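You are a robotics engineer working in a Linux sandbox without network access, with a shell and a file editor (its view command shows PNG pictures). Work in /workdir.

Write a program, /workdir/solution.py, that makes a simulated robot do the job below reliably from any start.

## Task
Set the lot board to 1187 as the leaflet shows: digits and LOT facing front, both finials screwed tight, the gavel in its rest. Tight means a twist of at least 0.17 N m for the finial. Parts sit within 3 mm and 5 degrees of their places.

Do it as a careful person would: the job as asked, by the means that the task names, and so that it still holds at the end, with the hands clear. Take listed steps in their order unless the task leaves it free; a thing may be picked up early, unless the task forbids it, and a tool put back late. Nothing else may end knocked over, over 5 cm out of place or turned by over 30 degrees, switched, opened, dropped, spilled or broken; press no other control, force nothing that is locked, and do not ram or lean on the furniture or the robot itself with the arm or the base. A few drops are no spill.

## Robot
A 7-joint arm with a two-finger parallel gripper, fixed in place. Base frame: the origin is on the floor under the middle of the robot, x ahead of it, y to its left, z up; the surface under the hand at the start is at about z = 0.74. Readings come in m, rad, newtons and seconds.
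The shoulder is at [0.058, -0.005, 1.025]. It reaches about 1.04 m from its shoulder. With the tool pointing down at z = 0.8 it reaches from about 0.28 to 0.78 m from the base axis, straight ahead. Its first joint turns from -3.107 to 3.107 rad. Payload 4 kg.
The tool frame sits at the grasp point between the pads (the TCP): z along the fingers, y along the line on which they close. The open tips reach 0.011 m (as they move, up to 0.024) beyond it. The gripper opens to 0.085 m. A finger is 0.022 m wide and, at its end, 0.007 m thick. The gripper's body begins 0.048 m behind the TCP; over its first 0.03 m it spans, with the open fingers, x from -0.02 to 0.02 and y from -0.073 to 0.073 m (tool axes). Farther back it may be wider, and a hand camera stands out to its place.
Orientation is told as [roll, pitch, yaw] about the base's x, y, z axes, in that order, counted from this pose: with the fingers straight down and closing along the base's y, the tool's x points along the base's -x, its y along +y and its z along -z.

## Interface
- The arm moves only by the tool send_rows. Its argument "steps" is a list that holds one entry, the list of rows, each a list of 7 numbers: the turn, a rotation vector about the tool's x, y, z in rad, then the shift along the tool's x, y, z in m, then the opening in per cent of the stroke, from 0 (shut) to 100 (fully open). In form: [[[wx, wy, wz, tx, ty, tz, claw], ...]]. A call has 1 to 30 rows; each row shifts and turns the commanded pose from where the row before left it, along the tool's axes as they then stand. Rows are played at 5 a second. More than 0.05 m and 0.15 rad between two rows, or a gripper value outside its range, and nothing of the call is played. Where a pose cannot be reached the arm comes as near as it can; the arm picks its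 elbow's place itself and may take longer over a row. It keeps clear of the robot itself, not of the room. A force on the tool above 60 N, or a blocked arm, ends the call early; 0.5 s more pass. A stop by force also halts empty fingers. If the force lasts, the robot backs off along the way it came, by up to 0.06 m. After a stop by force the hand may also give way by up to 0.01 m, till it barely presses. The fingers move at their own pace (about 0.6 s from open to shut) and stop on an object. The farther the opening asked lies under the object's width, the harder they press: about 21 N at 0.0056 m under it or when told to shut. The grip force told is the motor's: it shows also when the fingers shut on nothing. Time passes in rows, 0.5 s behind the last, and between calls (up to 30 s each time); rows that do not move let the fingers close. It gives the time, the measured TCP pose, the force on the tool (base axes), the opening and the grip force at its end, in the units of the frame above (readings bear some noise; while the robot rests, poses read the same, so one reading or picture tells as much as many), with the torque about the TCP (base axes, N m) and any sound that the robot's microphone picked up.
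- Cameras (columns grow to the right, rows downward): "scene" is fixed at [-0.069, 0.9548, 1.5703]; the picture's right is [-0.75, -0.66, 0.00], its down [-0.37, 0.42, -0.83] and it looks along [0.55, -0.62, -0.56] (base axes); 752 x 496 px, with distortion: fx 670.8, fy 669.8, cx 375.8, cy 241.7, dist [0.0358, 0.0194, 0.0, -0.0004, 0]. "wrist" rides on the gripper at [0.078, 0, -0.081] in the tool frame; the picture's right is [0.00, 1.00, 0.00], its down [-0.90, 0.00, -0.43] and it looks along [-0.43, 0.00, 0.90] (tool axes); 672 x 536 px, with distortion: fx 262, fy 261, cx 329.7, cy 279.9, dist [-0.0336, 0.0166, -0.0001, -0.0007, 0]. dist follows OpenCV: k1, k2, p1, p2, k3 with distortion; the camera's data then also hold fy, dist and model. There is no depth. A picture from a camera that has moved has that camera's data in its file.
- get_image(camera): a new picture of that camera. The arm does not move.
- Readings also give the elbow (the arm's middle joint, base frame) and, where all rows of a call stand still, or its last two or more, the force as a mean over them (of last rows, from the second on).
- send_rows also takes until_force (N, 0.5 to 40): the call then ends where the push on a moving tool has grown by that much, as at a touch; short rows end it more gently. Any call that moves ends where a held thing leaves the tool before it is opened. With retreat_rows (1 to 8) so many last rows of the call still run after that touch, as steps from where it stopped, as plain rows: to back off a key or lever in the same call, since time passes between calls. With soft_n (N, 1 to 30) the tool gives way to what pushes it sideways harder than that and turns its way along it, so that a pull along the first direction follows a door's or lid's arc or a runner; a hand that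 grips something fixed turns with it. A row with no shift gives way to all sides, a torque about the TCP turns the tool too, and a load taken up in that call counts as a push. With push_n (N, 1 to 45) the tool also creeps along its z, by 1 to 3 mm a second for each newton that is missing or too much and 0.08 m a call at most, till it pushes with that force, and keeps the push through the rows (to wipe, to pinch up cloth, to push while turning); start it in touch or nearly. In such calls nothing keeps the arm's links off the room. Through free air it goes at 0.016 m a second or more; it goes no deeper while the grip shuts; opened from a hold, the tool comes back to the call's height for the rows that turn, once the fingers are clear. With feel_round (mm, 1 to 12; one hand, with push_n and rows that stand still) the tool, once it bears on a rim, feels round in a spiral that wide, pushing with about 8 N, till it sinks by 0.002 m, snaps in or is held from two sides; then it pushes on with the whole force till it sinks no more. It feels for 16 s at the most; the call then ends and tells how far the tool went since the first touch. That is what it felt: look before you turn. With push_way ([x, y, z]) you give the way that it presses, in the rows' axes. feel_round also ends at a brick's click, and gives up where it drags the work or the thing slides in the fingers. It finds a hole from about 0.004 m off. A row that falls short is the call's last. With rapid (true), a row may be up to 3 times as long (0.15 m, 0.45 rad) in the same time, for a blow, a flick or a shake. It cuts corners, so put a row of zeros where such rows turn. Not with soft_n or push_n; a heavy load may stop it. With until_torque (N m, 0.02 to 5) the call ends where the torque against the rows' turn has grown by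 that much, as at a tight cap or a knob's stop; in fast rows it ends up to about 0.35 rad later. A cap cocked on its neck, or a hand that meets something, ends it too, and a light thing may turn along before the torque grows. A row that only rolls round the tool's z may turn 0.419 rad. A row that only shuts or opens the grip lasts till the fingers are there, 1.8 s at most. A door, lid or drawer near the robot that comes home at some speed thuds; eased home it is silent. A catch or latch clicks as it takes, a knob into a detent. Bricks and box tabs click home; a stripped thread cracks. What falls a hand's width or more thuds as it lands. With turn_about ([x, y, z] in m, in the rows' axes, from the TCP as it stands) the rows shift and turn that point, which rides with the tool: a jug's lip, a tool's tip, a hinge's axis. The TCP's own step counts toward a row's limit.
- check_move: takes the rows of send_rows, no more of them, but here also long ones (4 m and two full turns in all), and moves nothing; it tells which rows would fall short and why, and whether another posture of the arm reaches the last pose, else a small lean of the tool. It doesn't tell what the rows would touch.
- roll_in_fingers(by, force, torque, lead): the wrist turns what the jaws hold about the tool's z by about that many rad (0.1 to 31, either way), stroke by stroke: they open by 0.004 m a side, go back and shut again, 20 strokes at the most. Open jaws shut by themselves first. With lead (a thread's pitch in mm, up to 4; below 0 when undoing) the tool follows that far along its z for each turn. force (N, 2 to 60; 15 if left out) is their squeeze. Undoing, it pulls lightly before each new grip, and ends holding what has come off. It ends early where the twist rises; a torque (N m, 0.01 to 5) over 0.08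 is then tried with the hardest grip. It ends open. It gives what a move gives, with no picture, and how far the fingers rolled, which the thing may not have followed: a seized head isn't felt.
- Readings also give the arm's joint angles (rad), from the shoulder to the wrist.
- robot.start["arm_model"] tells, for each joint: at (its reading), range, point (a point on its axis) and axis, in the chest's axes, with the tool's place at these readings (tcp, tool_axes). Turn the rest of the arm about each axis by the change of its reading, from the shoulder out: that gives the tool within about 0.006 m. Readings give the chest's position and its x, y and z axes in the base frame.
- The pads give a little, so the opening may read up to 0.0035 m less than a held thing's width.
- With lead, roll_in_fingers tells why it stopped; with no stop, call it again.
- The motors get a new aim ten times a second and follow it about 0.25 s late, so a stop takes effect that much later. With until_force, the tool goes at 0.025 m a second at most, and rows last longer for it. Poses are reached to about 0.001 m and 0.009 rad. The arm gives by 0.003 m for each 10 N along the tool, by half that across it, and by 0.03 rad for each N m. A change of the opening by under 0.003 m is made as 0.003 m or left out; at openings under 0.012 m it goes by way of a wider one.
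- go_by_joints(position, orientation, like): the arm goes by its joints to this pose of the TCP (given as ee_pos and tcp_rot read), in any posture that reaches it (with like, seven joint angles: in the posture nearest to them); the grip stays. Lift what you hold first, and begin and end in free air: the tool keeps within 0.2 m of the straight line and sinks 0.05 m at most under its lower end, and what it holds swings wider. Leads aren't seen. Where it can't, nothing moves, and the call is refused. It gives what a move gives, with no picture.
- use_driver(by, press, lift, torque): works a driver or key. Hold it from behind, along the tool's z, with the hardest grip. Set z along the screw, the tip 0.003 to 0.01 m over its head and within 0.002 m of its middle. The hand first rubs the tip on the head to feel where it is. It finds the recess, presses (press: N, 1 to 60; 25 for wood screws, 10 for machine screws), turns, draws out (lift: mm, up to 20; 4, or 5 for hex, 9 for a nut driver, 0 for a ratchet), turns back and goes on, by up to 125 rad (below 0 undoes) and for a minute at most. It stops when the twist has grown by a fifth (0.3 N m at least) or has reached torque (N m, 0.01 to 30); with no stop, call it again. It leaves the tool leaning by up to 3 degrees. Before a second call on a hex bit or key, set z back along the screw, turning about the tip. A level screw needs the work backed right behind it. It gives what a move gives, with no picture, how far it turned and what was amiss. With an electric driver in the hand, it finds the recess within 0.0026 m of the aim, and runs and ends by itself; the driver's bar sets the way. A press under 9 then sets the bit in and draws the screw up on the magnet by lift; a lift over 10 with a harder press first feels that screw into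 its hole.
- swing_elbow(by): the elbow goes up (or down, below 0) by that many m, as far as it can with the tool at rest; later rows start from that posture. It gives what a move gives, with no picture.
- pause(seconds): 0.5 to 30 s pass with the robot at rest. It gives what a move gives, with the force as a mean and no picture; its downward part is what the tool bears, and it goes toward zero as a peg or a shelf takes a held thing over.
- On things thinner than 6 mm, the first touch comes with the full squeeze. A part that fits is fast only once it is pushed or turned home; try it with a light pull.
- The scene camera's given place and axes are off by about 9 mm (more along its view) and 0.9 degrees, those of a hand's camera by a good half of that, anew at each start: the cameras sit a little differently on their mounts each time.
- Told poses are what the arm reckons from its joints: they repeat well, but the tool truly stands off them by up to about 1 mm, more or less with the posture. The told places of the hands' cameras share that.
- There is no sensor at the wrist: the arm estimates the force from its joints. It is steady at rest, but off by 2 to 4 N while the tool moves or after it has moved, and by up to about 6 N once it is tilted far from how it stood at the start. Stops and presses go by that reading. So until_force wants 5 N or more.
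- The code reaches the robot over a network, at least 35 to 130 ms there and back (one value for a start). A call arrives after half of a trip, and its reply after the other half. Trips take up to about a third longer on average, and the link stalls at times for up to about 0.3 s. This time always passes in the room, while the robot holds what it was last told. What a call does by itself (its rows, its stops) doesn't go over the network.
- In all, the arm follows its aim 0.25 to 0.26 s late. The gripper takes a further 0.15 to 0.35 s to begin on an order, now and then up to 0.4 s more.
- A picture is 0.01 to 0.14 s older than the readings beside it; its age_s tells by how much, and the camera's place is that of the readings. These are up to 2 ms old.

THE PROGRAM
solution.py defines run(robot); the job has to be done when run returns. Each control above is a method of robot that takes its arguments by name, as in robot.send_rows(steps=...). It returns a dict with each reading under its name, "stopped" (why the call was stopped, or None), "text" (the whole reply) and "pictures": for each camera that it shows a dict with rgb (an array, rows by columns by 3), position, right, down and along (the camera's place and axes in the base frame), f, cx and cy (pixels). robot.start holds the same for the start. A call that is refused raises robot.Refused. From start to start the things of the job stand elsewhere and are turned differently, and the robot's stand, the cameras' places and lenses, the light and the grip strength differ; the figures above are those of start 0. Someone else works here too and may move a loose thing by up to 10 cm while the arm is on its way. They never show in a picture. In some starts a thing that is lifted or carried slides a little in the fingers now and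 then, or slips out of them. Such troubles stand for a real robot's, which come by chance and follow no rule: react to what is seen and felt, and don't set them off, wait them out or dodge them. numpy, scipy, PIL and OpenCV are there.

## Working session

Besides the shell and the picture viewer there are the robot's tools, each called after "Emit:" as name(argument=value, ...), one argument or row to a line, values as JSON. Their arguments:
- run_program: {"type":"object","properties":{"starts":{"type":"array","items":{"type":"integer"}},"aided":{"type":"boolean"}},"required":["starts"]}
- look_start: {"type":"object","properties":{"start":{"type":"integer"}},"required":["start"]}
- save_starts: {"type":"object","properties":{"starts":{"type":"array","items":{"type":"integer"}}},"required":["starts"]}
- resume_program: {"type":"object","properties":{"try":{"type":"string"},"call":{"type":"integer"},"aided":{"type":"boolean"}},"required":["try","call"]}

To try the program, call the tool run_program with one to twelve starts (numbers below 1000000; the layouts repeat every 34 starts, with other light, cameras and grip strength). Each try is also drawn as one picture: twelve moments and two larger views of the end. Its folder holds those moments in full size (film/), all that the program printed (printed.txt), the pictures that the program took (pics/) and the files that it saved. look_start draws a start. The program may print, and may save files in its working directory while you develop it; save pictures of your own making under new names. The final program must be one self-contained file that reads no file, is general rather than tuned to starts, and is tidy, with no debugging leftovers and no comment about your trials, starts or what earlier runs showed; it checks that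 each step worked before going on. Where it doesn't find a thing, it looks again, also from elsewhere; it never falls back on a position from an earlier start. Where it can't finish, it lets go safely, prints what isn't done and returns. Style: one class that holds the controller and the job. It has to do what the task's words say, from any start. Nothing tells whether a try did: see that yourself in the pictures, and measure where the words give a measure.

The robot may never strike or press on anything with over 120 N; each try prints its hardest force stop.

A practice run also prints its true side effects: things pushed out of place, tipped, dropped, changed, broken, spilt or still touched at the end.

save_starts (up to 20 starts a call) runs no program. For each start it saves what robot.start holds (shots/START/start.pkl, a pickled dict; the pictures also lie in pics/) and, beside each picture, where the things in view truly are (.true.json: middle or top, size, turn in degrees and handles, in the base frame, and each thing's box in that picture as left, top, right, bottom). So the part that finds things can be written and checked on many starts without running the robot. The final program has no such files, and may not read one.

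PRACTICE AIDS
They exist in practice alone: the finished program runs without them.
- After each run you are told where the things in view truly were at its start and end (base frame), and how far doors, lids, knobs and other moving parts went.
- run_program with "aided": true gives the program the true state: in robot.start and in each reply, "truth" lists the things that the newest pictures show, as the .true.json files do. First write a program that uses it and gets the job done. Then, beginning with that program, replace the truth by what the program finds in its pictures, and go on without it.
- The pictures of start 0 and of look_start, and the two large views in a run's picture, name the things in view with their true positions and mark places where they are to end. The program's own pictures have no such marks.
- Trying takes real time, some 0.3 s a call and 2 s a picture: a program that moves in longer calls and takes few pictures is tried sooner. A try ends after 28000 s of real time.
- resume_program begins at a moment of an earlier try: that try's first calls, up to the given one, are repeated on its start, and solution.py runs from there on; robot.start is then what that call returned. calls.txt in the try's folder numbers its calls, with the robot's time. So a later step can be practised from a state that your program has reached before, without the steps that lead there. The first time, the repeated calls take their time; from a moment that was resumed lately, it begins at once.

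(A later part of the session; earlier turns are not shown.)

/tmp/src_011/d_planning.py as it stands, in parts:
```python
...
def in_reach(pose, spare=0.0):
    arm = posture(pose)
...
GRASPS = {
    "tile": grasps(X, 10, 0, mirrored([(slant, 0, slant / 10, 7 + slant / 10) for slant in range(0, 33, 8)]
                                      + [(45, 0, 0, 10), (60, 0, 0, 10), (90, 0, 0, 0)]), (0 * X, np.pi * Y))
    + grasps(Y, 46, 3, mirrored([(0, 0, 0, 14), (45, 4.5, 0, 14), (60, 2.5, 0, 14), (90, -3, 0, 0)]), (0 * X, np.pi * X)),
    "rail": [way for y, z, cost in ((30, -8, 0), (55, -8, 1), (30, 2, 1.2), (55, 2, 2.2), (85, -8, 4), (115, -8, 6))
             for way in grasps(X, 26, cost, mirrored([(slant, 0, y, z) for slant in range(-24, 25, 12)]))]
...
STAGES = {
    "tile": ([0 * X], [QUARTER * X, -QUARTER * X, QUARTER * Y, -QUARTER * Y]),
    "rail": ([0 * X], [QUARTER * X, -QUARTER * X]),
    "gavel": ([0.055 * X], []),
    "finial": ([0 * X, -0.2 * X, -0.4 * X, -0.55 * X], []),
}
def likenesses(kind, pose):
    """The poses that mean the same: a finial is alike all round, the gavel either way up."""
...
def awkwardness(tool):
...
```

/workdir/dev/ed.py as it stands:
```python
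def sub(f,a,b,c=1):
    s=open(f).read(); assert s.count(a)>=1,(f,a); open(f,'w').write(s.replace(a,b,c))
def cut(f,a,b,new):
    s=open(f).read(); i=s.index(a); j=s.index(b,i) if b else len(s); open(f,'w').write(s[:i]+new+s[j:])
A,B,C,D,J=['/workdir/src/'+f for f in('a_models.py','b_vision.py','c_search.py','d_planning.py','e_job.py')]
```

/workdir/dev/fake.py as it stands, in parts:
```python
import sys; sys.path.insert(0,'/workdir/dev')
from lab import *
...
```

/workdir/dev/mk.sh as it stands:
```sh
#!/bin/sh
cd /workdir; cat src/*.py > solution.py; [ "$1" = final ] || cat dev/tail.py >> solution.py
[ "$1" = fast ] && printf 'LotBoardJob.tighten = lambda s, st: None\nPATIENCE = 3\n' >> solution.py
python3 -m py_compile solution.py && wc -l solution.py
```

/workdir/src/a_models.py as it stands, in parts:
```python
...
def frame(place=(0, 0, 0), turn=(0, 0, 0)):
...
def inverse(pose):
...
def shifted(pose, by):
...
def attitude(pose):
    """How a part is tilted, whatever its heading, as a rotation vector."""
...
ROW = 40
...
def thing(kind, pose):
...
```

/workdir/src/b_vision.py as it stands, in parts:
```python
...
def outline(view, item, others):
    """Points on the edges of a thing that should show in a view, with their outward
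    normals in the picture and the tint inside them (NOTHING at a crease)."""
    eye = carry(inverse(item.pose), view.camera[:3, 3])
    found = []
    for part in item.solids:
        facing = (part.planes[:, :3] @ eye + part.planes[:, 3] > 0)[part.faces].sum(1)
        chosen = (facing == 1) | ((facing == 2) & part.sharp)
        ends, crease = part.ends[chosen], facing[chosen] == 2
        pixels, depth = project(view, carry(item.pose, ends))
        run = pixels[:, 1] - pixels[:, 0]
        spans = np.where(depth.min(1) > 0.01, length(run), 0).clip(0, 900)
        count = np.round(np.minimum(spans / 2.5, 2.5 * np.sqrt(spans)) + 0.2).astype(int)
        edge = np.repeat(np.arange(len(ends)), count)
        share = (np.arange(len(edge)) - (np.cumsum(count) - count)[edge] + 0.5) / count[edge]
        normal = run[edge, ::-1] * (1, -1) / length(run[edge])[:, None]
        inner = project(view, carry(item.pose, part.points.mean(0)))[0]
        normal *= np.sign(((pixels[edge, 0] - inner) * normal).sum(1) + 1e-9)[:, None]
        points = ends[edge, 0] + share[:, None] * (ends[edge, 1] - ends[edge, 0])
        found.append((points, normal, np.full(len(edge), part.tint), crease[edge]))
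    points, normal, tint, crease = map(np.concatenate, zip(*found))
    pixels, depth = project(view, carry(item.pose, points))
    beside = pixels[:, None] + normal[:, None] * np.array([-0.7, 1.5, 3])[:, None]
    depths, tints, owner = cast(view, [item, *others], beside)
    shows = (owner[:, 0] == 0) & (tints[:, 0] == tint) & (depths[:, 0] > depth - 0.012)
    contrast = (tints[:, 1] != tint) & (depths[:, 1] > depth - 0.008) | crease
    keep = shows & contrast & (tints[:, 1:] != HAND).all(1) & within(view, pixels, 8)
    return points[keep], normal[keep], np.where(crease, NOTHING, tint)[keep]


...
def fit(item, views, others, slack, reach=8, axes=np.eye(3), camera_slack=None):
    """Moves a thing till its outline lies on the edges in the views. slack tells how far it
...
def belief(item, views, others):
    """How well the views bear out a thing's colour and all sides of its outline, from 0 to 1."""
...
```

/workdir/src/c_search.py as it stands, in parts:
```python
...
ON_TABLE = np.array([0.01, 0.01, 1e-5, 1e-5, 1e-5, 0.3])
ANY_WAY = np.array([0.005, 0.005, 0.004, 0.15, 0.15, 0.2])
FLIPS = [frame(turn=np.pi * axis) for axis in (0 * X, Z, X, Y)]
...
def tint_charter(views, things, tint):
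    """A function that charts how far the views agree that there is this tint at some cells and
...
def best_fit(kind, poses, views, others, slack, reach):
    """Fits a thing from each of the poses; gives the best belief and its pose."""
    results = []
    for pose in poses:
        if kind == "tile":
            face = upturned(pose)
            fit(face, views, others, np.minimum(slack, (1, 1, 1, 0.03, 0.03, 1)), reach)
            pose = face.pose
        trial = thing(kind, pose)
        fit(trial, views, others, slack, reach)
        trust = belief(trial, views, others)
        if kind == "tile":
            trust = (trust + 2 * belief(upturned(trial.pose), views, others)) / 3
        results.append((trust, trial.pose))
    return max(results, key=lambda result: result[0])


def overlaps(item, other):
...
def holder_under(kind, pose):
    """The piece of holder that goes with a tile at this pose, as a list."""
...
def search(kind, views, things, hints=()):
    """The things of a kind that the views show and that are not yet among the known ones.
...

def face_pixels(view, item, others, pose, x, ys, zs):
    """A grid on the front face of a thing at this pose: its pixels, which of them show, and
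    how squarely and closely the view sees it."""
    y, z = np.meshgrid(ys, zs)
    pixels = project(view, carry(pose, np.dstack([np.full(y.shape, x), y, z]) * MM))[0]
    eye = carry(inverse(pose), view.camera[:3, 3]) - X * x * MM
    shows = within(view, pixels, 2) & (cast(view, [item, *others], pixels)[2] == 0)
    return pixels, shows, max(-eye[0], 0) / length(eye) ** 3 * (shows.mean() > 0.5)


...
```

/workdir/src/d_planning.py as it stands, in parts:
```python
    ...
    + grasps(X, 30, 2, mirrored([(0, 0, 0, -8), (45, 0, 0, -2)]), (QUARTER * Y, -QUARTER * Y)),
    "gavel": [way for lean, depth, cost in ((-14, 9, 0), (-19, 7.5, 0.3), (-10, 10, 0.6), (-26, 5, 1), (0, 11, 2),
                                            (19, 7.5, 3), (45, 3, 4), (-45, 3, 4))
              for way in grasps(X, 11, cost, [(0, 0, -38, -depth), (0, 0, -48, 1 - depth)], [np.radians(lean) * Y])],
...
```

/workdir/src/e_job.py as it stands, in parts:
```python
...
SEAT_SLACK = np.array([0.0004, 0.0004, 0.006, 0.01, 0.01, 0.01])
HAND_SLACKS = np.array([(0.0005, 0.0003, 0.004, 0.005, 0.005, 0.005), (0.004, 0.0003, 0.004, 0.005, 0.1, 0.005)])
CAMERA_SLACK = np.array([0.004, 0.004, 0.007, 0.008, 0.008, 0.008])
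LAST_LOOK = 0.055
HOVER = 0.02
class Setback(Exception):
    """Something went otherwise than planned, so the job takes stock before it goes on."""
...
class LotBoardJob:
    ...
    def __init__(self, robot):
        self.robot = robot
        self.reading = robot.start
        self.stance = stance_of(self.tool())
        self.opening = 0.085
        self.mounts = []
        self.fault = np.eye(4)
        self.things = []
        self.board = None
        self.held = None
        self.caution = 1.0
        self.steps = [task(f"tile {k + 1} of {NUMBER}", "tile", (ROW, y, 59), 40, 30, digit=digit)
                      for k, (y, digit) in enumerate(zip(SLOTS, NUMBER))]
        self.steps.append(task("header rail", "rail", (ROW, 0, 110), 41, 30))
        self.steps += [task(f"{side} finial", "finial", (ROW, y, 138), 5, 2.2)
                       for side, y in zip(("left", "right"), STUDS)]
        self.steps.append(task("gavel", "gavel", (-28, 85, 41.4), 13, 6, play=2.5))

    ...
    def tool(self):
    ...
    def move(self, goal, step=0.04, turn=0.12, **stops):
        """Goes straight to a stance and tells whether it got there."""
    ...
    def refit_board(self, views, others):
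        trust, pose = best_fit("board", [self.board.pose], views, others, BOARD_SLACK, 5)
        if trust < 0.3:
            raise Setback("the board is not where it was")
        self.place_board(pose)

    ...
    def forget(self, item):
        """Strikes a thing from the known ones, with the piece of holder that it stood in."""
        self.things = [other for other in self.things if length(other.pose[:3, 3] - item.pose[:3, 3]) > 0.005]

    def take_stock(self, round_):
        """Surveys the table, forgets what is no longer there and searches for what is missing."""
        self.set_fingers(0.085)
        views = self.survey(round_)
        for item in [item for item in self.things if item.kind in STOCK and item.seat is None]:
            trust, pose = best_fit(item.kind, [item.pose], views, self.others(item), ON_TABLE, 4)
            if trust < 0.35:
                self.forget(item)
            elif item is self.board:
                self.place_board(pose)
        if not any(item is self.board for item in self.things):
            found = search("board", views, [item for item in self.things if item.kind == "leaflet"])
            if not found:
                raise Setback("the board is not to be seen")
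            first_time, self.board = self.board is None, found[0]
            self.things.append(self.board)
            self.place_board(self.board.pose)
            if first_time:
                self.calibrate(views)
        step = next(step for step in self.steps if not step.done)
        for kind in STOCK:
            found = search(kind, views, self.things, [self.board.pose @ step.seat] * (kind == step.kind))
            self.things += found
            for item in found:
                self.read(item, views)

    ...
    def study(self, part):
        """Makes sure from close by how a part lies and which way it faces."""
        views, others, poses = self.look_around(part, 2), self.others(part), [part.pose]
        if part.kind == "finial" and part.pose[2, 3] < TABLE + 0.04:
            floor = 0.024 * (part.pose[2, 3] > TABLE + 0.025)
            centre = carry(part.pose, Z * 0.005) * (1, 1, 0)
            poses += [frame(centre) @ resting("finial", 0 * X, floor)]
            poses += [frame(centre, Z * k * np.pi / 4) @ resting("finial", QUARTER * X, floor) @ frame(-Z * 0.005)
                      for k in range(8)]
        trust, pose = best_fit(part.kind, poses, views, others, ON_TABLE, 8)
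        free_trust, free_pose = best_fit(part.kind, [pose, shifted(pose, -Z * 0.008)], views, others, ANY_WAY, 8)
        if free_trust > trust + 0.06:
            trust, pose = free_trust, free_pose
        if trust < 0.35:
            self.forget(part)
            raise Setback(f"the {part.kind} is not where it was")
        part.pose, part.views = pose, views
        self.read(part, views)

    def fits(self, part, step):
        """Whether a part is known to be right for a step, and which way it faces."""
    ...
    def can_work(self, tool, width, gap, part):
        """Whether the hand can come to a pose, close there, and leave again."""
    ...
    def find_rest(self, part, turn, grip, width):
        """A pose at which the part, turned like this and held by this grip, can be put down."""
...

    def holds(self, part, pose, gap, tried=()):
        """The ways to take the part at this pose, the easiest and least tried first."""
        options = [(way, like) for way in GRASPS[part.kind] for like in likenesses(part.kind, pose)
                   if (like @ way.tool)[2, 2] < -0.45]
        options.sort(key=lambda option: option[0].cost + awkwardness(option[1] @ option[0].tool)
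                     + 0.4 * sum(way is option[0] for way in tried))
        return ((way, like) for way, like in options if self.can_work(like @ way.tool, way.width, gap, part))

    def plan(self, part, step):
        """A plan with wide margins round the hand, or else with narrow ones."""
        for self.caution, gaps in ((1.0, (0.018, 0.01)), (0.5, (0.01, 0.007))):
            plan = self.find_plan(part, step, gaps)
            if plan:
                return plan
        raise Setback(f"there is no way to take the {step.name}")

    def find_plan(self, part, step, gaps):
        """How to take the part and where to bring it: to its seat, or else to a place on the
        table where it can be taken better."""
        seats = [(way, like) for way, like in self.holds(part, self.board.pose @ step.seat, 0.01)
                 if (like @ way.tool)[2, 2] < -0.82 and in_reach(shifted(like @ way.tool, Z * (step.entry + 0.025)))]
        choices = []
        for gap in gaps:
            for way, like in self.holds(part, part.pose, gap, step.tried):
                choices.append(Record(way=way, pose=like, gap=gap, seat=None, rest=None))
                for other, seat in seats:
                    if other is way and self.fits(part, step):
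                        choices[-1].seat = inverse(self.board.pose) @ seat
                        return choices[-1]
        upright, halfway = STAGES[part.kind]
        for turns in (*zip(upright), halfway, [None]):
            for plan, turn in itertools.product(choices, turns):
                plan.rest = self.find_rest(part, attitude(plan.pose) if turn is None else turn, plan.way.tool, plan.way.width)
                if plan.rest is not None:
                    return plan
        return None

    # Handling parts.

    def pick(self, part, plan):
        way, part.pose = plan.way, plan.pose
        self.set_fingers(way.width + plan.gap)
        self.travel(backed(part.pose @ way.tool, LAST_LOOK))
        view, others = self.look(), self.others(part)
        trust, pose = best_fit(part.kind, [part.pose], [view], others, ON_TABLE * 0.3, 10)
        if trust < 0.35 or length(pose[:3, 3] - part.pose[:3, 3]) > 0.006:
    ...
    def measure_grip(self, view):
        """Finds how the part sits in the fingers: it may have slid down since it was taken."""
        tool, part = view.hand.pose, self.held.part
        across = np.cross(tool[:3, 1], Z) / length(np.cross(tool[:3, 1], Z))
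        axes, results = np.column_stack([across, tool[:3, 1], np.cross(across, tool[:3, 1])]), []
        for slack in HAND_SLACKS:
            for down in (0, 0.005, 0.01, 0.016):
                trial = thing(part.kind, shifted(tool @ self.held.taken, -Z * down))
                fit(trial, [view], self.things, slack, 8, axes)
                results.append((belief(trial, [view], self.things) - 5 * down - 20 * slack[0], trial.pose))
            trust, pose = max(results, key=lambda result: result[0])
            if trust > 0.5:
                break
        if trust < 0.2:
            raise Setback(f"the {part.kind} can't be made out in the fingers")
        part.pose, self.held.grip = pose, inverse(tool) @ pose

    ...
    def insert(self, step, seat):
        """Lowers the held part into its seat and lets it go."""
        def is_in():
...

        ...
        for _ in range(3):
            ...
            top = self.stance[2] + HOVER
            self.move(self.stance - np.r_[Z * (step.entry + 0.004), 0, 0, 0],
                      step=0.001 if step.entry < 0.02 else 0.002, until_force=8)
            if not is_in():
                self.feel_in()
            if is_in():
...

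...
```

View /tmp/v/a.jpg

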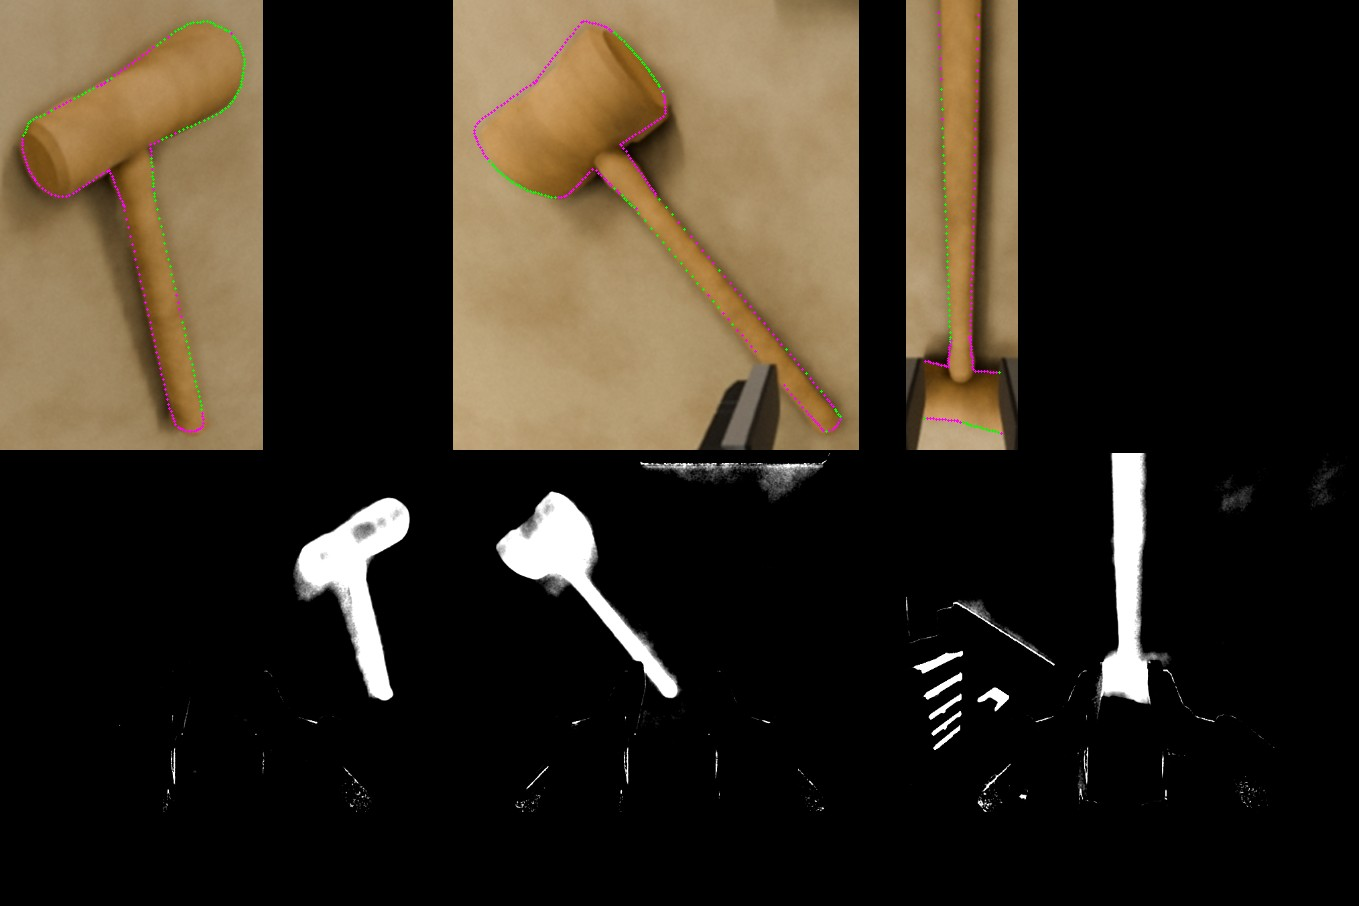

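```bash
cd /workdir; for s in runs/014_*; do echo $s; awk '/plan /{k=$2" "$3} /grip #/{print k, $0}' $s/log.txt | sed 's/\[[^]]*\] d//; s/  */ /g' | awk '$5<0.6 || /tilt [3-9]/ || /tilt [1-9][0-9]/' | cut -c1-150; grep "False\|first touch" $s/log.txt | cut -c1-130; done; grep -h "plan.*rest" runs/014_*/log.txt | cut -c1-200
```

```text
runs/014_start0
      move #74 False [621.  173.1 831.8] err [-0.4  0.6 33.3 -0.6  6.6  6.2] [-1.0, 0.0, 2.3] 0.01
   #75 send_rows the tool went since the first touch: [-0.0017, -0.0002, 0.0001] | stopped in row 3: it sank and bears again, or i
      move #120 False [620.   71.5 829.1] err [ 0.3  0.4 34.7  7.6 -3.5 -3.4] [0.4, 0.0, 0.9] 0.01
   #121 send_rows the tool went since the first touch: [0.0003, 0.0001, -0.035] | stopped in row 3: it sank and bears again, or is
runs/014_start1
right finial grip #216 0.69 [-0.4 0.2 -1.1 0. -0.1 -0. ] ERR [-0.6 -0.7 -0.3] yaw -117.0 tilt 26
      move #265 False [548.2  87.5 792.4] err [ 0.3  0.2  4.2 -0.2  1.8 -4.8] [-0.7, -1.5, 1.2] 0.0113
runs/014_start10
left finial grip #163 0.52 [0.2 0.4 0.1 1.9 0. 0. ] ERR [ 0.2 -0.5 -0. ] yaw -74.0 tilt 0
      move #75 False [621.  126.1 831.7] err [ 0.3  1.  33.9  1.8  4.   3.4] [-0.7, -1.4, -0.6] 0.01
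   #76 send_rows the tool went since the first touch: [-0.0005, 0.0001, -0.0352] | stopped in row 3: it sank and bears again, or i
      move #143 False [619.3  71.2 864.7] err [ 0.6  0.2 41.3  0.7  2.3  1. ] [-0.5, -1.5, -0.4] 0.026
   #144 send_rows the tool went since the first touch: [0.0003, -0.0011, -0.03] | stopped in row 3: it sank and bears again, or is
   #167 send_rows the tool went since the first touch: [-0.0014, 0.0003, -0.005] | stopped in row 3: it sank and bears again, or i
runs/014_start19
right finial grip #180 0.77 [ 0.4 0.3 -1.7 0. 0.1 -0. ] ERR [-0. -0.3 -0.5] yaw 90.0 tilt 10
right finial grip #200 0.54 [ 0.2 2. -2. 0.4 0. 0. ] ERR [ 0.2 -0.6 -2.1] yaw 85.0 tilt 1
      move #138 False [671.3  31.2 866.6] err [-0.6  0.  22.6  1.1  8.3 -2.5] [-2.2, 0.6, 1.7] 0.026
runs/014_start21
left finial grip #158 0.92 [-0.5 0.6 -1.5 0. -0. -0. ] ERR [ 0.1 -0.3 -0.7] yaw 51.0 tilt 20
      move #72 False [669.6  74.7 830. ] err [ 1.1  0.7 33.   2.1 -1.9 -4.2] [-1.0, -0.8, -1.3] 0.0099
   #73 send_rows the tool went since the first touch: [-0.0001, 0.0013, 0.0002] | stopped in row 3: it sank and bears again, or is
      move #185 False [670.2 171.9 896.3] err [-0.2 -0.2  1.5  6.   7.3  0.1] [-1.7, -0.8, -2.7] 0.0239
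      move #207 False [669.6 -71.7 897.5] err [ 0.6 -0.6  1.2 -7.   2.6 -0.4] [-0.4, -0.3, -0.1] 0.0239
runs/014_start22
tile 1 grip #46 0.56 [-0.5 0.3 0.5 -0.1 0. 0.2] ERR [-0.6 1.1 0.6] yaw -90.0 tilt 0
tile 3 grip #88 0.37 [-0. -0.4 0.1 -0. -0. 0. ] ERR [0.3 0.2 0.1] yaw -90.0 tilt 0
left finial grip #198 0.31 [ 0. -1.6 -0. 0. 0. -0. ] ERR [1.5 0.6 1.9] yaw 68.0 tilt 87
left finial grip #220 0.73 [ 0.4 -1.2 0.4 1.7 0.1 -0. ] ERR [-0.2 1.6 0. ] yaw 89.0 tilt 10
right finial grip #266 0.90 [ 0.1 -1. -0.3 0. 0. -0. ] ERR [-0.5 0.4 1.2] yaw 55.0 tilt 88
right finial grip #288 0.75 [ 0.3 -0. 0.2 -0. 0.1 -0. ] ERR [ 0.2 1.1 -0. ] yaw 90.0 tilt 12
      move #134 False [669.2 171.2 867.7] err [ 1.2 -0.4 29.1 -6.3 -3.1 -5.8] [0.4, -1.3, 1.3] 0.0261
      move #200 False [408.6  14.4 763.8] err [-0.3 -0.4  2.1  2.3 -5.   0. ] [-0.5, -1.1, 0.3] 0.0241
   #313 send_rows the tool went since the first touch: [-0.0004, -0.0018, -0.0047] | stopped in row 3: it sank and bears again, or
runs/014_start28
header rail grip #140 0.29 [-0.1 0.1 -3.6 0.1 -0. 0.1] ERR [ 8.9 -0. 13.5] yaw -94.0 tilt 8
left finial grip #235 0.87 [ 0.2 -0.3 0.5 0. 0. -0. ] ERR [ 0.6 -0.1 0. ] yaw 90.0 tilt 9
      move #49 False [571.5 129.9 831.1] err [-1.1 -0.1 35.1 -3.8 -3.3  1.1] [2.6, -0.3, 0.0] 0.01
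   #50 send_rows the tool went since the first touch: [-0.0015, -0.001, 0.0003] | stopped in row 3: it sank and bears again, or is
      move #143 False [569.1 170.4 868.4] err [ 0.3  0.7 39.2 -5.2 -4.5 -3.9] [-3.0, -0.6, 1.8] 0.0271
   #144 send_rows the tool went since the first touch: [-0.0008, 0.0004, -0.0244] | stopped in row 3: it sank and bears again, or 
      move #281 False [570.2 -70.4 896.5] err [-0.2 -0.9  1.4 -0.8  0.9 -4.1] [0.4, -0.7, 2.1] 0.0236
      move #303 False [499.   88.5 792.5] err [ 0.  -0.3  4.8 -2.6  0.8  2.8] [1.4, -1.2, 0.4] 0.0112
runs/014_start4
right finial grip #175 0.78 [ 0. 0. 0.7 -0. -0. -0. ] ERR [0.6 1. 0.7] yaw 90.0 tilt 12
      move #131 False [669.9  70.7 865.5] err [-0.1 -0.2 30.7  1.4  1.8 -1.5] [2.4, -1.8, 0.0] 0.0258
   #132 send_rows the tool went since the first touch: [0.0005, 0.0009, -0.0301] | stopped in row 3: it sank and bears again, or i
   #155 send_rows the tool went since the first touch: [-0.0002, -0.0002, -0.0006] | stopped in row 3: it sank and bears again, or
      move #263 False [600.  137.2 792.1] err [-0.   0.5  6.1  3.6  1.2  3.3] [1.6, 0.4, 1.0] 0.011
runs/014_start6
right finial grip #183 0.97 [0.1 0.1 0.3 0. 0. 0. ] ERR [ 0.1 -0.2 -0.3] yaw -130.0 tilt 21
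      move #49 False [570.2 179.8 828.8] err [ 0.3 -0.2 35.5  2.  -0.4 -1.8] [-0.4, -0.1, 0.1] 0.01
   #50 send_rows the tool went since the first touch: [-0.0001, -0.0003, -0.0355] | stopped in row 3: it sank and bears again, or 
      move #74 False [570.8 126.6 831.9] err [ 0.3  0.2 34.9  1.3  2.7 -0.7] [-0.3, 0.8, 0.1] 0.01
   #75 send_rows the tool went since the first touch: [-0.0013, -0.0004, 0.0002] | stopped in row 3: it sank and bears again, or i
      move #207 False [570.1 -21.1 897.3] err [ 0.5 -0.6  3.1 -4.6 -3.8 -2.5] [-0.6, -0.2, -1.8] 0.0236
   #208 send_rows the tool went since the first touch: [-0.0003, -0.0004, -0.0006] | stopped in row 3: it sank and bears again, or
runs/014_start8
left finial grip #159 0.90 [-0.1 0.6 -0.7 0. -0. -0. ] ERR [-1.3 0.2 -0.6] yaw -136.0 tilt 29
left finial grip #214 0.93 [ 0.1 0.5 -0.9 0. 0. 0. ] ERR [-0.8 0.6 -0.3] yaw 129.0 tilt 22
      move #94 False [569.5  19.9 837.2] err [ 0.  -0.1 35.6 -4.8  5.7 -4.8] [1.4, 0.4, 2.1] 0.0101
   #95 send_rows the tool went since the first touch: [0.0003, 0.0009, -0.0351] | stopped in row 3: it sank and bears again, or is
      move #138 False [569.   19.8 867.2] err [ 0.5  0.2 18.8 -0.1  5.  -7.2] [2.3, -1.1, 3.4] 0.026
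  plan left finial grasp [  0. -14.   6.] [ 0.  1. -0.] gap 0.018 at [ 0.75 -0.18  0.77 -3.15 -0.   -0.  ] to rest [ 0.55  0.34  0.76 -3.67 -0.51 -0.88]
  plan right finial grasp [  0. -20.   7.] [ 0.    0.98 -0.21] gap 0.018 at [ 0.77 -0.12  0.77 -5.78  0.23 -0.41] to rest [ 0.55  0.35  0.77 -3.67 -0.48 -0.83]
  plan right finial grasp [  0. -16.  16.] [ 0.    0.82 -0.57] gap 0.018 at [ 0.81 -0.21  0.77 -3.19 -0.03 -0.61] to rest [ 0.41  0.03  0.77 -1.57 -0.76  0.  ]
  plan left finial grasp [  0. -20.   7.] [ 0.    0.98 -0.21] gap 0.018 at [ 0.76 -0.13  0.77 -4.82  0.19 -0.17] to rest [ 0.45 -0.05  0.77 -5.24 -0.83  0.48]
  plan left finial grasp [  0. -14.   6.] [ 0.  1. -0.] gap 0.018 at [ 0.73 -0.04  0.77 -0.47 -0.   -0.  ] to rest [ 0.41  0.01  0.77 -1.57 -0.   -0.  ]
  plan left finial grasp [  0. -16.  16.] [ 0.    0.82 -0.57] gap 0.018 at [ 0.41  0.    0.77 -1.57  0.61  0.  ] to rest [ 0.41  0.03  0.77 -1.57 -0.76  0.  ]
  plan right finial grasp [  0. -14.   6.] [ 0.  1. -0.] gap 0.018 at [ 0.73  0.02  0.77 -3.05 -0.    0.  ] to rest [ 0.41  0.01  0.77 -1.57 -0.   -0.  ]
  plan right finial grasp [  0. -16.  16.] [ 0.    0.82 -0.57] gap 0.018 at [ 0.41  0.    0.77 -1.56  0.56  0.01] to rest [ 0.41  0.03  0.77 -1.57 -0.76  0.  ]
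  plan header rail grasp [  0. -30.  16.] [ 0.  0. -1.] gap 0.018 at [ 0.58  0.08  0.87 -1.62 -0.02  0.23] to rest [ 0.38 -0.27  0.77 -1.57  0.   -0.  ]
  plan left finial grasp [  0. -16.  16.] [ 0.    0.82 -0.57] gap 0.018 at [ 0.62 -0.17  0.77 -1.74  0.6  -0.1 ] to rest [ 0.38 -0.01  0.77 -1.57 -0.76  0.  ]
  plan right finial grasp [  0. -16.  16.] [ 0.    0.82 -0.57] gap 0.018 at [ 0.76 -0.16  0.77 -2.28  0.43 -0.37] to rest [ 0.41  0.07  0.77 -1.57 -0.76  0.  ]
  plan right finial grasp [  0. -20.   7.] [ 0.    0.98 -0.21] gap 0.018 at [ 0.68 -0.14  0.77 -3.53  0.22  0.14] to rest [ 0.52 -0.19  0.77 -2.09  0.83 -0.48]
  plan gavel grasp [  0. -48.  14.] [ 0.  0. -1.] gap 0.018 at [ 0.39 -0.1   0.77 -1.9   0.05 -0.02] to rest [ 0.47 -0.23  0.77 -1.57  0.06 -0.  ]
  plan left finial grasp [  0. -20.   2.] [ 0.  1. -0.] gap 0.018 at [ 0.65 -0.12  0.77 -5.57  0.11  0.1 ] to rest [ 0.55 -0.31  0.76 -2.62  0.51 -0.88]
  plan left finial grasp [  0. -20.   7.] [ 0.    0.98 -0.21] gap 0.018 at [ 0.52 -0.27  0.77 -0.69 -0.25 -0.06] to rest [ 0.55 -0.31  0.77 -2.62  0.48 -0.83]
```

```bash
cd /workdir; for s in 1 28 4 0 10 19; do echo == $s; awk '/plan gavel/{f=1} f' runs/014_start$s/log.txt | grep "plan\|grip\|move\|inspect" | tail -7 | grep -v "plan\|True.*0.02[0-9]*$" | cut -c1-170; done
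```

```text
== 1
      move #258 True [ 441.9 -239.1  810.6] err [ 0.9 -0.   0.8 -1.7  2.9 -2.4] [1.3, -0.8, 0.0] 0.0113
      grip #262 0.93 [550.4 135.5 824.1  -0.    0.3   0.1] d [-0.9  0.   4.9 -0.1  0.   0.2] ERR [-2.5  0.   4.1] yaw -90.0 tilt 1
      move #263 True [548.   87.2 813.5] err [-0.3 -0.4  0.2 -0.4 -0.7  4.1] [0.6, -1.3, 0.6] 0.0113
      move #264 True [548.2  87.5 809.4] err [-0.  -0.3 -0.5 -0.9 -0.4 -5.8] [1.5, -1.2, 0.4] 0.0113
      move #265 False [548.2  87.5 792.4] err [ 0.3  0.2  4.2 -0.2  1.8 -4.8] [-0.7, -1.5, 1.2] 0.0113
      fit #274 inspect gavel 0.90 [552.6 135.2 781.6  -0.8  -0.6  -0.7] d [ 1.8  0.2  0.2 -0.8 -0.6 -0.7] ERR [-1.6 -0.3  1.9] yaw -90.0 tilt 0
== 28
      move #296 True [ 477.6 -222.6  810.6] err [-0.1 -0.1  0.7  3.1 -2.7  4.8] [1.7, 0.7, -2.8] 0.0112
      grip #300 0.88 [500.8 136.6 824.8   0.2  -0.   -0.1] d [-1.6  0.   5.6 -0.1 -0.   0. ] ERR [-1.3  2.1  4.5] yaw -90.0 tilt 2
      move #301 True [499.5  88.9 813.3] err [ 0.2 -0.   0.3  0.2 -0.2  3.1] [1.2, -1.1, 0.5] 0.0112
      move #302 True [499.   88.5 809.5] err [-0.4 -0.9  0.2 -3.4 -1.4  2.8] [0.9, -0.8, -0.7] 0.0112
      move #303 False [499.   88.5 792.5] err [ 0.  -0.3  4.8 -2.6  0.8  2.8] [1.4, -1.2, 0.4] 0.0112
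      fit #311 inspect gavel 0.88 [502.8 135.6 782.1  -0.8  -0.5  -0.3] d [ 0.8 -0.1  0.2 -0.8 -0.5 -0.4] ERR [-0.7  1.1  2.4] yaw -90.0 tilt 0
== 4
      move #257 True [ 504.1 -140.3  811.8] err [ 0.8  0.5 -0.6  4.5  1.8  2.8] [2.5, -0.5, 1.0] 0.011
      grip #260 0.84 [600.7 185.  823.2  -0.3   0.2   0.6] d [-0.8 -0.   4.5 -0.1  0.   0.4] ERR [-1.4 -0.5  5.6] yaw -89.0 tilt 0
      move #261 True [599.  137.3 812.9] err [-0.8  0.7  0.4  4.8  4.9  0.3] [2.8, -1.4, -0.2] 0.011
      move #262 True [600.  137.2 809.1] err [-0.7 -0.3  0.1  4.7  8.6 -2.7] [1.8, -0.4, -0.7] 0.011
      move #263 False [600.  137.2 792.1] err [-0.   0.5  6.1  3.6  1.2  3.3] [1.6, 0.4, 1.0] 0.011
      fit #272 inspect gavel 0.70 [604.7 184.8 781.7  -0.6  -1.4  -0.7] d [ 2.  -0.1  0.1 -0.6 -1.4 -0.7] ERR [-0.4 -0.7  1.6] yaw -91.0 tilt 0
== 0
      move #203 True [ 485.9 -137.2  810.6] err [ 1.  -0.6 -0.7 -3.4 -2.8 -1.9] [0.1, -0.3, -1.3] 0.0112
      grip #208 0.84 [551.4 236.2 820.5   0.1   0.2   0.1] d [-0.  -0.3 -0.1 -0.   0.   0. ] ERR [ 0.5 -0.3 -0.6] yaw -90.0 tilt 1
      move #209 True [548.3 185.8 816.4] err [-0.1  0.7 -0.3 -3.2 -3.2  4.2] [0.1, 0.1, 0.4] 0.0112
      move #210 True [547.9 185.8 813.3] err [-0.6  0.2  0.5  2.1  4.8  1.1] [0.9, -1.1, 0.4] 0.0112
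      move #211 True [547.9 185.8 796.3] err [0.9 0.7 0.4 2.1 4.8 1.1] [0.7, 0.1, 0.4] 0.0112
      fit #218 inspect gavel 0.93 [552.3 234.6 781.9  -0.4   0.2  -0.1] d [ 0.9 -0.2  0.2 -0.4  0.2 -0.2] ERR [-0.8  0.1  1.5] yaw -90.0 tilt 0
== 10
      move #236 True [ 539.4 -143.6  810.6] err [ 0.4  0.2  0.2  5.2  5.1 -1.9] [0.6, -1.3, -2.2] 0.0112
      grip #240 0.80 [553.  185.4 819.3  -0.2   0.2  -0.2] d [-0.1  0.1  0.4  0.   0.1  0. ] ERR [ 0.6 -0.1 -0.4] yaw -90.0 tilt 1
      move #241 True [549.  137.  817.6] err [-0.6 -0.1  0.1  6.   4.7 -4.1] [0.1, -1.5, -1.2] 0.0112
      move #242 True [548.7 137.5 814.5] err [-0.5  0.2  0.8  0.7  3.5 -1.6] [0.0, -1.1, -0.4] 0.0112
      move #243 True [548.7 137.5 797.5] err [-0.1 -0.   0.9  0.9  1.5 -1.6] [0.8, -0.2, -0.5] 0.0112
      fit #250 inspect gavel 0.88 [553.9 184.9 781.6  -0.3  -0.9  -0.3] d [ 0.9 -0.4 -0.2 -0.3 -0.9 -0.4] ERR [0.5 0.5 1.1] yaw -90.0 tilt 0
== 19
      move #218 True [ 551.4 -260.7  810.6] err [ 0.5 -0.9  0.4 -4.  -6.  -1.9] [-0.6, -0.2, 0.7] 0.0112
      grip #222 0.71 [602.2  86.8 819.2   0.2   0.1   0. ] d [-0.6  0.3  0.5 -0.   0.  -0. ] ERR [-0.7  1.3 -0.2] yaw -90.0 tilt 1
      move #223 True [595.9  37.2 818.5] err [ 1.6 -1.3 -0.5 -7.6 -5.2 -3.6] [-1.2, -0.5, 0.6] 0.0112
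      move #224 True [597.6  36.6 814.4] err [-0.   0.5  0.3 -2.6 -4.  -1. ] [-1.1, -1.2, 0.4] 0.0112
      move #225 True [597.6  36.6 797.4] err [ 0.3  0.7  0.5 -2.6 -4.  -1. ] [-1.3, -0.1, 1.1] 0.0112
      fit #232 inspect gavel 0.81 [601.   86.6 782.6  -0.9  -0.3  -0.3] d [ 0.1  0.4  0.8 -0.9 -0.3 -0.5] ERR [-1.5  1.1  3. ] yaw -90.0 tilt 0
```

```bash
cd /workdir; cat > /tmp/e.py <<'EOF'
import sys; sys.path.insert(0,'/workdir/dev')
from ed import *
sub(C,'''        results.append((trust, trial.pose))
''','''        elif kind == "gavel":
            trust **= 0.65  # Its wood stands out little from its own shadow.
        results.append((trust, trial.pose))
''')
cut(C,'    found = []\n    for tumbled in','def face_pixels','''    found, ranked = [], []
    missing = count - sum(item.kind == kind for item in things)
    passes = [(resting_guesses, ON_TABLE, 0, 0.75), (tumbled_guesses, ANY_WAY, 0.06, 0.45)]
    for guesses, slack, doubt, needed in passes if kind in GRASPS else [(resting_guesses, ON_TABLE, 0, 0.45)]:
        if missing <= 0:
            break
        known = things + found
        for score, pose in [*guesses(kind, tint_charter(views, known, tint)), *((0.3, hint) for hint in hints)]:
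            poses = [pose, pose @ FLIPS[1]] if kind == "board" else [pose]
            trust, pose = best_fit(kind, poses, views, known + holder_under(kind, pose), slack, 8)
            ranked.append((trust + 0.3 * score - doubt, thing(kind, pose)))
        for trust, item in sorted(ranked, key=lambda entry: -entry[0]):
            if trust > needed and missing > 0 and not any(overlaps(item, other) for other in things + found):
                found += [item, *holder_under(kind, item.pose)]
                missing -= 1
    return found


''')
sub(J,'(ROW, y, 59), 40, 30,','(ROW, y, 59), 40, 12,')
sub(J,'(ROW, 0, 110), 41, 30)','(ROW, 0, 110), 41, 8)')
sub(J,'(-28, 85, 41.4), 13, 6, play=2.5)','(-27.5, 85, 41.4), 13, 11, play=2.8)')
sub(J,'''            self.move(self.stance - np.r_[Z * (step.entry + 0.004), 0, 0, 0],
                      step=0.001 if step.entry < 0.02 else 0.002, until_force=8)
            if not is_in():
''','''            down = self.stance - np.r_[Z * (step.entry + 0.004), 0, 0, 0]
            if not (self.move(down, step=0.001 if step.entry < 0.02 else 0.002, until_force=8) and is_in()):
''')
cut(J,'HAND_SLACKS =','CAMERA_SLACK','''GRIP_CHANGES = [  # The slack, and the slides and tilts to start from: first the likely, then the rare.
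    (np.array([0.0005, 0.0003, 0.0008, 0.005, 0.005, 0.005]), (0, 0.003, 0.006, 0.009, 0.012, 0.016), (0,)),
    (np.array([0.003, 0.0003, 0.003, 0.005, 0.1, 0.02]), (0, 0.008), (0, 0.07, -0.07, 0.15, -0.15, 0.3, -0.3)),
]
''')
cut(J,'        for slack in HAND_SLACKS:','        if trust < 0.2:','''        for slack, slides, tilts in GRIP_CHANGES:
            for slide, tilt in itertools.product(slides, tilts):
                trial = thing(part.kind, shifted(tool @ frame(turn=Y * tilt) @ self.held.taken, -Z * slide))
                fit(trial, [view], self.things, slack, 8, axes)
                results.append((belief(trial, [view], self.things) - 6 * slide - 40 * slack[0], trial.pose))
            trust, pose = max(results, key=lambda result: result[0])
            if trust > 0.45:
                break
''')
sub(J,'it may have slid down since it was taken','it may have slid or swung since it was taken')
cut(J,'        """A plan with wide margins','        choices = []','''        """A plan with wide margins round the hand, or else with narrow ones, or else one that
        takes the part far from its middle, where it sags in the fingers."""
        for self.caution, gaps, lever in ((1.0, (0.018, 0.01), 0.07), (0.5, (0.01, 0.007), 0.07), (0.5, (0.01,), 1)):
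            plan = self.find_plan(part, step, gaps, lever)
            if plan:
                return plan
        raise Setback(f"there is no way to take the {step.name}")

    def find_plan(self, part, step, gaps, lever):
        """How to take the part and where to bring it: to its seat, or else to a place on the
        table where it can be taken better."""
        seats = [(way, like) for way, like in self.holds(part, self.board.pose @ step.seat, 0.01, 0.07)
                 if (like @ way.tool)[2, 2] < -0.82 and in_reach(shifted(like @ way.tool, Z * (step.entry + 0.025)))]
''')
sub(J,'self.holds(part, part.pose, gap, step.tried)','self.holds(part, part.pose, gap, lever, step.tried)')
sub(J,'def holds(self, part, pose, gap, tried=()):','def holds(self, part, pose, gap, lever, tried=()):')
sub(J,'if (like @ way.tool)[2, 2] < -0.45]','if (like @ way.tool)[2, 2] < -0.45 and abs(way.tool[1, 3]) < lever]')
sub(J,'''        if trust < 0.3:
            self.forget(part)
        raise Setback(f"the {step.name} is not in its seat")''','''        self.forget(part)
        raise Setback(f"the {step.name} is not in its seat")''')
sub(J,'''        self.things = [other for other in self.things if length''','''        self.last_seen[item.kind] = item.pose
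        self.things = [other for other in self.things if length''')
sub(J,'''        self.board = None
''','''        self.last_seen = {}
        self.board = None
''')
sub(J,'''            found = search(kind, views, self.things, [self.board.pose @ step.seat] * (kind == step.kind))
''','''            hints = [self.board.pose @ step.seat] if kind == step.kind else []
            hints += [self.last_seen.pop(kind)] if kind in self.last_seen else []
            found = search(kind, views, self.things, hints)
''')
EOF
python3 /tmp/e.py; dev/mk.sh; python3 dev/fake.py 28 4 6; OMP_NUM_THREADS=1 OPENBLAS_NUM_THREADS=1 timeout 500 python3 dev/t_stock.py gavel 014_start{0,1,4,10,21,22,6,8,19,28}
```

```text
1473 solution.py
28 t0>0 t0>0 t15>15 t0>0 r0>0!!! f11>55R f0>0 f0>0 g14>14R g14>14R g10>10R g10>10R g14>14R SETBACK the gavel can't be taken the right way @work/carry_out/bring g14>14R g19>19R g10>10R g10>10R g14>14R SETBACK the gavel can't be taken the right way @work/carry_out/bring rows 1639 carry 657 16s
4 t0>0 t0>0 t8>8 t0>0 r0>0 f0>0 f8>58R f0>0 g19>19 rows 1065 carry 457 8s
6 t0>0 t0>0 t0>0 t0>0 r0>0 f0>0 f0>0R f34>43R f0>0 g3>3R g19>19! rows 1170 carry 542 12s
014_start0 #30 0.9(0.73) MISSED [] 4s
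014_start1 #30 2.7(0.80) MISSED [] 4s
014_start1 #176 2.3(0.82) MISSED [] 3s
014_start4 #29 0.9(0.54) MISSED [] 11s
014_start4 #223 1.5(0.57) MISSED [] 8s
014_start4 #245 0.9(0.57) MISSED [] 9s
014_start10 #30 0.9(0.63) MISSED [] 4s
014_start10 #203 1.2(0.64) MISSED [] 3s
014_start21 #29 0.6(0.70) MISSED [] 4s
014_start22 #29 1.1(0.72) MISSED [] 4s
014_start22 #160 1.3(0.75) MISSED [] 3s
014_start22 #349 0.8(0.73) MISSED [] 3s
014_start6 #30 1.2(0.71) MISSED [] 4s
014_start8 #30 2.0(0.66) MISSED [] 4s
014_start8 #198 1.8(0.70) MISSED [] 3s
014_start19 #29 1.1(0.57) MISSED [] 12s
014_start28 #30 1.2(0.61) MISSED [] 4s
014_start28 #170 1.3(0.66) MISSED [] 3s
014_start28 #197 1.3(0.64) MISSED [] 3s
```

```bash
cd /workdir; cat > /tmp/e.py <<'EOF'
import sys; sys.path.insert(0,'/workdir/dev')
from ed import *
cut(J,'    def holds(self','    # Handling parts.','''    def holds(self, part, pose, gaps, tried=(), lever=0.07):
        """The ways to take the part at this pose within lever of its middle, each with the gap
        to leave between it and the open fingers; the easiest and least tried first."""
        options = [(way, like) for way in GRASPS[part.kind] for like in likenesses(part.kind, pose)
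                   if (like @ way.tool)[2, 2] < -0.45 and abs(way.tool[1, 3]) < lever]
        options.sort(key=lambda option: option[0].cost + awkwardness(option[1] @ option[0].tool)
                     + 0.4 * sum(way is option[0] for way in tried))
        return (Record(way=way, pose=like, gap=gap, seat=None, rest=None) for gap in gaps for way, like in options
                if self.can_work(like @ way.tool, way.width, gap, part))

    def plan_to_seat(self, part, step, gaps):
        """A way to take the part by which it can be put into its seat."""
        seats = [seat for seat in self.holds(part, self.board.pose @ step.seat, [0.01])
                 if (seat.pose @ seat.way.tool)[2, 2] < -0.82
                 and in_reach(shifted(seat.pose @ seat.way.tool, Z * (step.entry + 0.004 + HOVER)))]
        for plan in self.holds(part, part.pose, gaps, step.tried):
            for seat in seats:
                if seat.way is plan.way and self.fits(part, step):
                    plan.seat = inverse(self.board.pose) @ seat.pose
                    return plan
        return None

    def plan_to_rest(self, part, step, gaps, lever=0.07):
        """A way to take the part and a place on the table where it can then be taken better."""
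        plans = list(self.holds(part, part.pose, gaps, step.tried, lever))
        upright, halfway = STAGES[part.kind]
        for turns in (*zip(upright), halfway, [None]):
            for plan, turn in itertools.product(plans, turns):
                turn = attitude(plan.pose) if turn is None else turn
                plan.rest = self.find_rest(part, turn, plan.way.tool, plan.way.width)
                if plan.rest is not None:
                    return plan
        return None

    def plan(self, part, step):
        """Wide margins round the hand come before narrow ones, unless they have been tried. Last
        comes a grasp far from the part's middle, in which it sags."""
        wide, narrow = (0.018, 0.01), (0.01, 0.007)
        detours = [(1.0, self.plan_to_rest, [wide]), (0.5, self.plan_to_seat, [narrow])]
        for self.caution, planner, how in [(1.0, self.plan_to_seat, [wide]), *detours[::-1 if step.tried else 1],
                                           (0.5, self.plan_to_rest, [narrow]), (0.5, self.plan_to_rest, [narrow, 1])]:
            plan = planner(part, step, *how)
            if plan:
                return plan
        raise Setback(f"there is no way to take the {step.name}")

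''')
EOF
python3 /tmp/e.py; dev/mk.sh; (python3 dev/fake.py $(seq 0 16) > /tmp/f1.txt & python3 dev/fake.py $(seq 17 33) > /tmp/f2.txt; wait); cat /tmp/f1.txt /tmp/f2.txt | cut -c1-170
```

```text
1481 solution.py
0 t0>0 t8>8 t24>24 t0>0 r0>0 f0>0 f0>0 g10>10R g19>19 rows 1048 carry 468 8s
1 t0>0 t0>0 t16>15 t0>0 r0>0 f0>0 f34>43R f0>0 g19>19 rows 1020 carry 432 9s
2 t0>0 t0>0 t15>15 t0>0 r0>0 f0>0 f0>0 g10>10R g14>13!!! rows 966 carry 429 8s (no leaflet)
3 t0>0 t0>0 t0>0 t0>0 r0>0 f24>24 f0>0 g14>14R g19>19! rows 970 carry 417 8s
4 t0>0 t0>0 t8>8 t0>0 r0>0 f0>0 f8>58R f0>0 g19>19 rows 1065 carry 457 8s
5 no board
6 t0>0 t0>0 t0>0 t0>0 r0>0 f0>0 f0>0R f34>43R f0>0 g3>3R g19>19! rows 1170 carry 542 16s
7 no board
8 t0>0 t0>0 t8>8 t0>0 r0>0 f11>55R f0>0 f0>0 g14>14R g14>13!!! rows 1132 carry 511 10s
9 t0>0 t8>8 t24>24 t0>0 r0>0 f0>0 f14>55R f0>0 g19>19 rows 1017 carry 458 8s (no leaflet)
10 t0>0 t0>0 t15>15 t0>0 r0>0 f0>0 f0>0 g19>19 rows 867 carry 380 7s
11 no board
12 t0>0 t0>0 t8>8 t0>0 r0>0 f11>55R f0>0 f34>43R f0>0 g19>19 rows 1107 carry 477 12s (no leaflet)
13 t0>0 t0>0 t8>8 t0>0 r0>0 f24>53R f0>0 f34>43R f0>0 g19>19 rows 1103 carry 503 10s (no leaflet)
14 no board
15 t0>0 t0>0 t0>0 t0>0 r0>0 f11>55R f0>0 f0>0 g14>14R g14>13!!! rows 1039 carry 455 10s
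16 t0>0 t0>0 t0>0 t0>0 r0>0 f34>43R f0>0 f34>43R f0>0 g3>3R g14>13!!! rows 1206 carry 506 12s (no leaflet)
17 t0>0 t0>0 t0>0 t0>0 r0>0 f24>42R f0>0 f12>12 g14>14R g19>19 rows 1128 carry 507 9s (no leaflet)
18 t0>0 t0>0 t8>8 t0>0 r0>0 f12>12R f34>43R f0>0 f12>12 g19>19 rows 1105 carry 478 11s (no leaflet)
19 t0>0 t0>0 t7>8 t0>0 r0>0 f12>12 f17>17R f0>0R f34>43R f0>0 g19>19 rows 1134 carry 519 14s
20 t0>0 t0>0 t7>8 t0>0 r0>0 f0>0 f0>0 g10>10R g14>13!!! rows 937 carry 421 7s (no leaflet)
21 t0>0 t0>0 t0>0 t0>0 r0>0 f0>0R f24>53R f0>0 f12>12 g19>19 rows 1128 carry 486 12s
22 t0>0 t0>0 t15>15 t0>0 r0>0 f11>46R f12>12 f34>43R f0>0 g10>10R g19>19 rows 1162 carry 499 11s
23 t0>0 t0>0 t0>0 t0>0 r0>0 f11>55R f0>0 f0>58R f0>0 g3>3R g19>19! rows 1118 carry 506 11s (no leaflet)
24 t0>0 t0>0 t0>0 t0>0 r0>0 f0>0 f0>0 g14>14R g14>13!!! rows 925 carry 415 8s
25 no board
26 t0>0 t0>0 t16>15 t0>0 r0>0 f34>43R f0>0 f0>0 g14>14R g14>13!!! rows 1003 carry 436 10s
27 t0>0 t0>0 t16>15 t0>0 r0>0 f0>0 f12>12 g10>10R g19>19 rows 1058 carry 455 7s (no leaflet)
28 t0>0 t0>0 t15>15 t0>0 r0>0!!! f11>55R f0>0 f0>0 g14>14R g14>13!!! rows 1194 carry 520 13s
29 t0>0 t0>0 t0>0 t0>0 r0>0 f14>55R f0>0 f12>12 g14>14R g14>13!!! rows 1103 carry 494 10s (no leaflet)
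30 t0>0 t0>0 t0>0 t0>0 r0>0 f0>0 f34>43R f0>0 g19>19 rows 973 carry 433 8s (no leaflet)
31 t0>0 t8>8 t31>31R t0>0 t0>0 r0>0 f0>0R f34>43R f0>0 f0>0 g10>10R g19>19 rows 1288 carry 566 12s (no leaflet)
32 t0>0 t0>0 t15>15 t0>0 r0>0 f0>0 f24>42R f0>0 g3>3R g14>13!!! rows 1092 carry 475 8s (no leaflet)
33 t0>0 t0>0 t8>8 t0>0 r0>0 f12>12 f11>55R f0>0 g10>10R g19>19! rows 1105 carry 477 10s
```

```bash
cd /workdir; cat > /tmp/e.py <<'EOF'
import sys; sys.path.insert(0,'/workdir/dev')
from ed import *
sub(J,'(-27.5, 85, 41.4), 13, 11, play=2.8)','(-28.2, 85, 41.4), 13, 11, play=2.3)')
sub(D,'((-14, 9, 0), (-19, 7.5, 0.3), (-10, 10, 0.6), (-26, 5, 1), (0, 11, 2),\n                                            (19,','((-14, 9, 0), (-16, 8.4, 0.1), (-19, 7.5, 0.3), (-10, 10, 0.6), (-26, 5, 1),\n                                            (0, 11, 2), (19,')
EOF
python3 /tmp/e.py; dev/mk.sh; (python3 dev/fake.py 0 2 3 8 15 > /tmp/f1.txt & python3 dev/fake.py 16 20 24 28 31 > /tmp/f2.txt; wait); cat /tmp/f1.txt /tmp/f2.txt | cut -c1-170
```

```text
1481 solution.py
0 t0>0 t8>8 t24>24 t0>0 r0>0 f0>0 f0>0 g14>13 rows 881 carry 390 7s
2 t0>0 t0>0 t15>15 t0>0 r0>0 f0>0 f0>0 g14>13 rows 907 carry 402 6s (no leaflet)
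3 t0>0 t0>0 t0>0 t0>0 r0>0 f24>24 f0>0 g14>13 rows 907 carry 387 7s
8 t0>0 t0>0 t8>8 t0>0 r0>0 f11>55R f0>0 f0>0 g14>13 rows 1020 carry 435 9s
15 t0>0 t0>0 t0>0 t0>0 r0>0 f11>55R f0>0 f0>0 g14>13 rows 979 carry 428 8s
16 t0>0 t0>0 t0>0 t0>0 r0>0 f34>43R f0>0 f34>43R f0>0 g3>3R g14>13 rows 1206 carry 506 12s (no leaflet)
20 t0>0 t0>0 t7>8 t0>0 r0>0 f0>0 f0>0 g14>13 rows 883 carry 400 6s (no leaflet)
24 t0>0 t0>0 t0>0 t0>0 r0>0 f0>0 f0>0 g14>13 rows 868 carry 391 6s
28 t0>0 t0>0 t15>15 t0>0 r0>0!!! f11>55R f0>0 f0>0 g14>13 rows 1084 carry 445 11s
31 t0>0 t8>8 t31>31R t0>0 t0>0 r0>0 f0>0R f34>43R f0>0 f0>0 g14>13 rows 1128 carry 494 12s (no leaflet)
```

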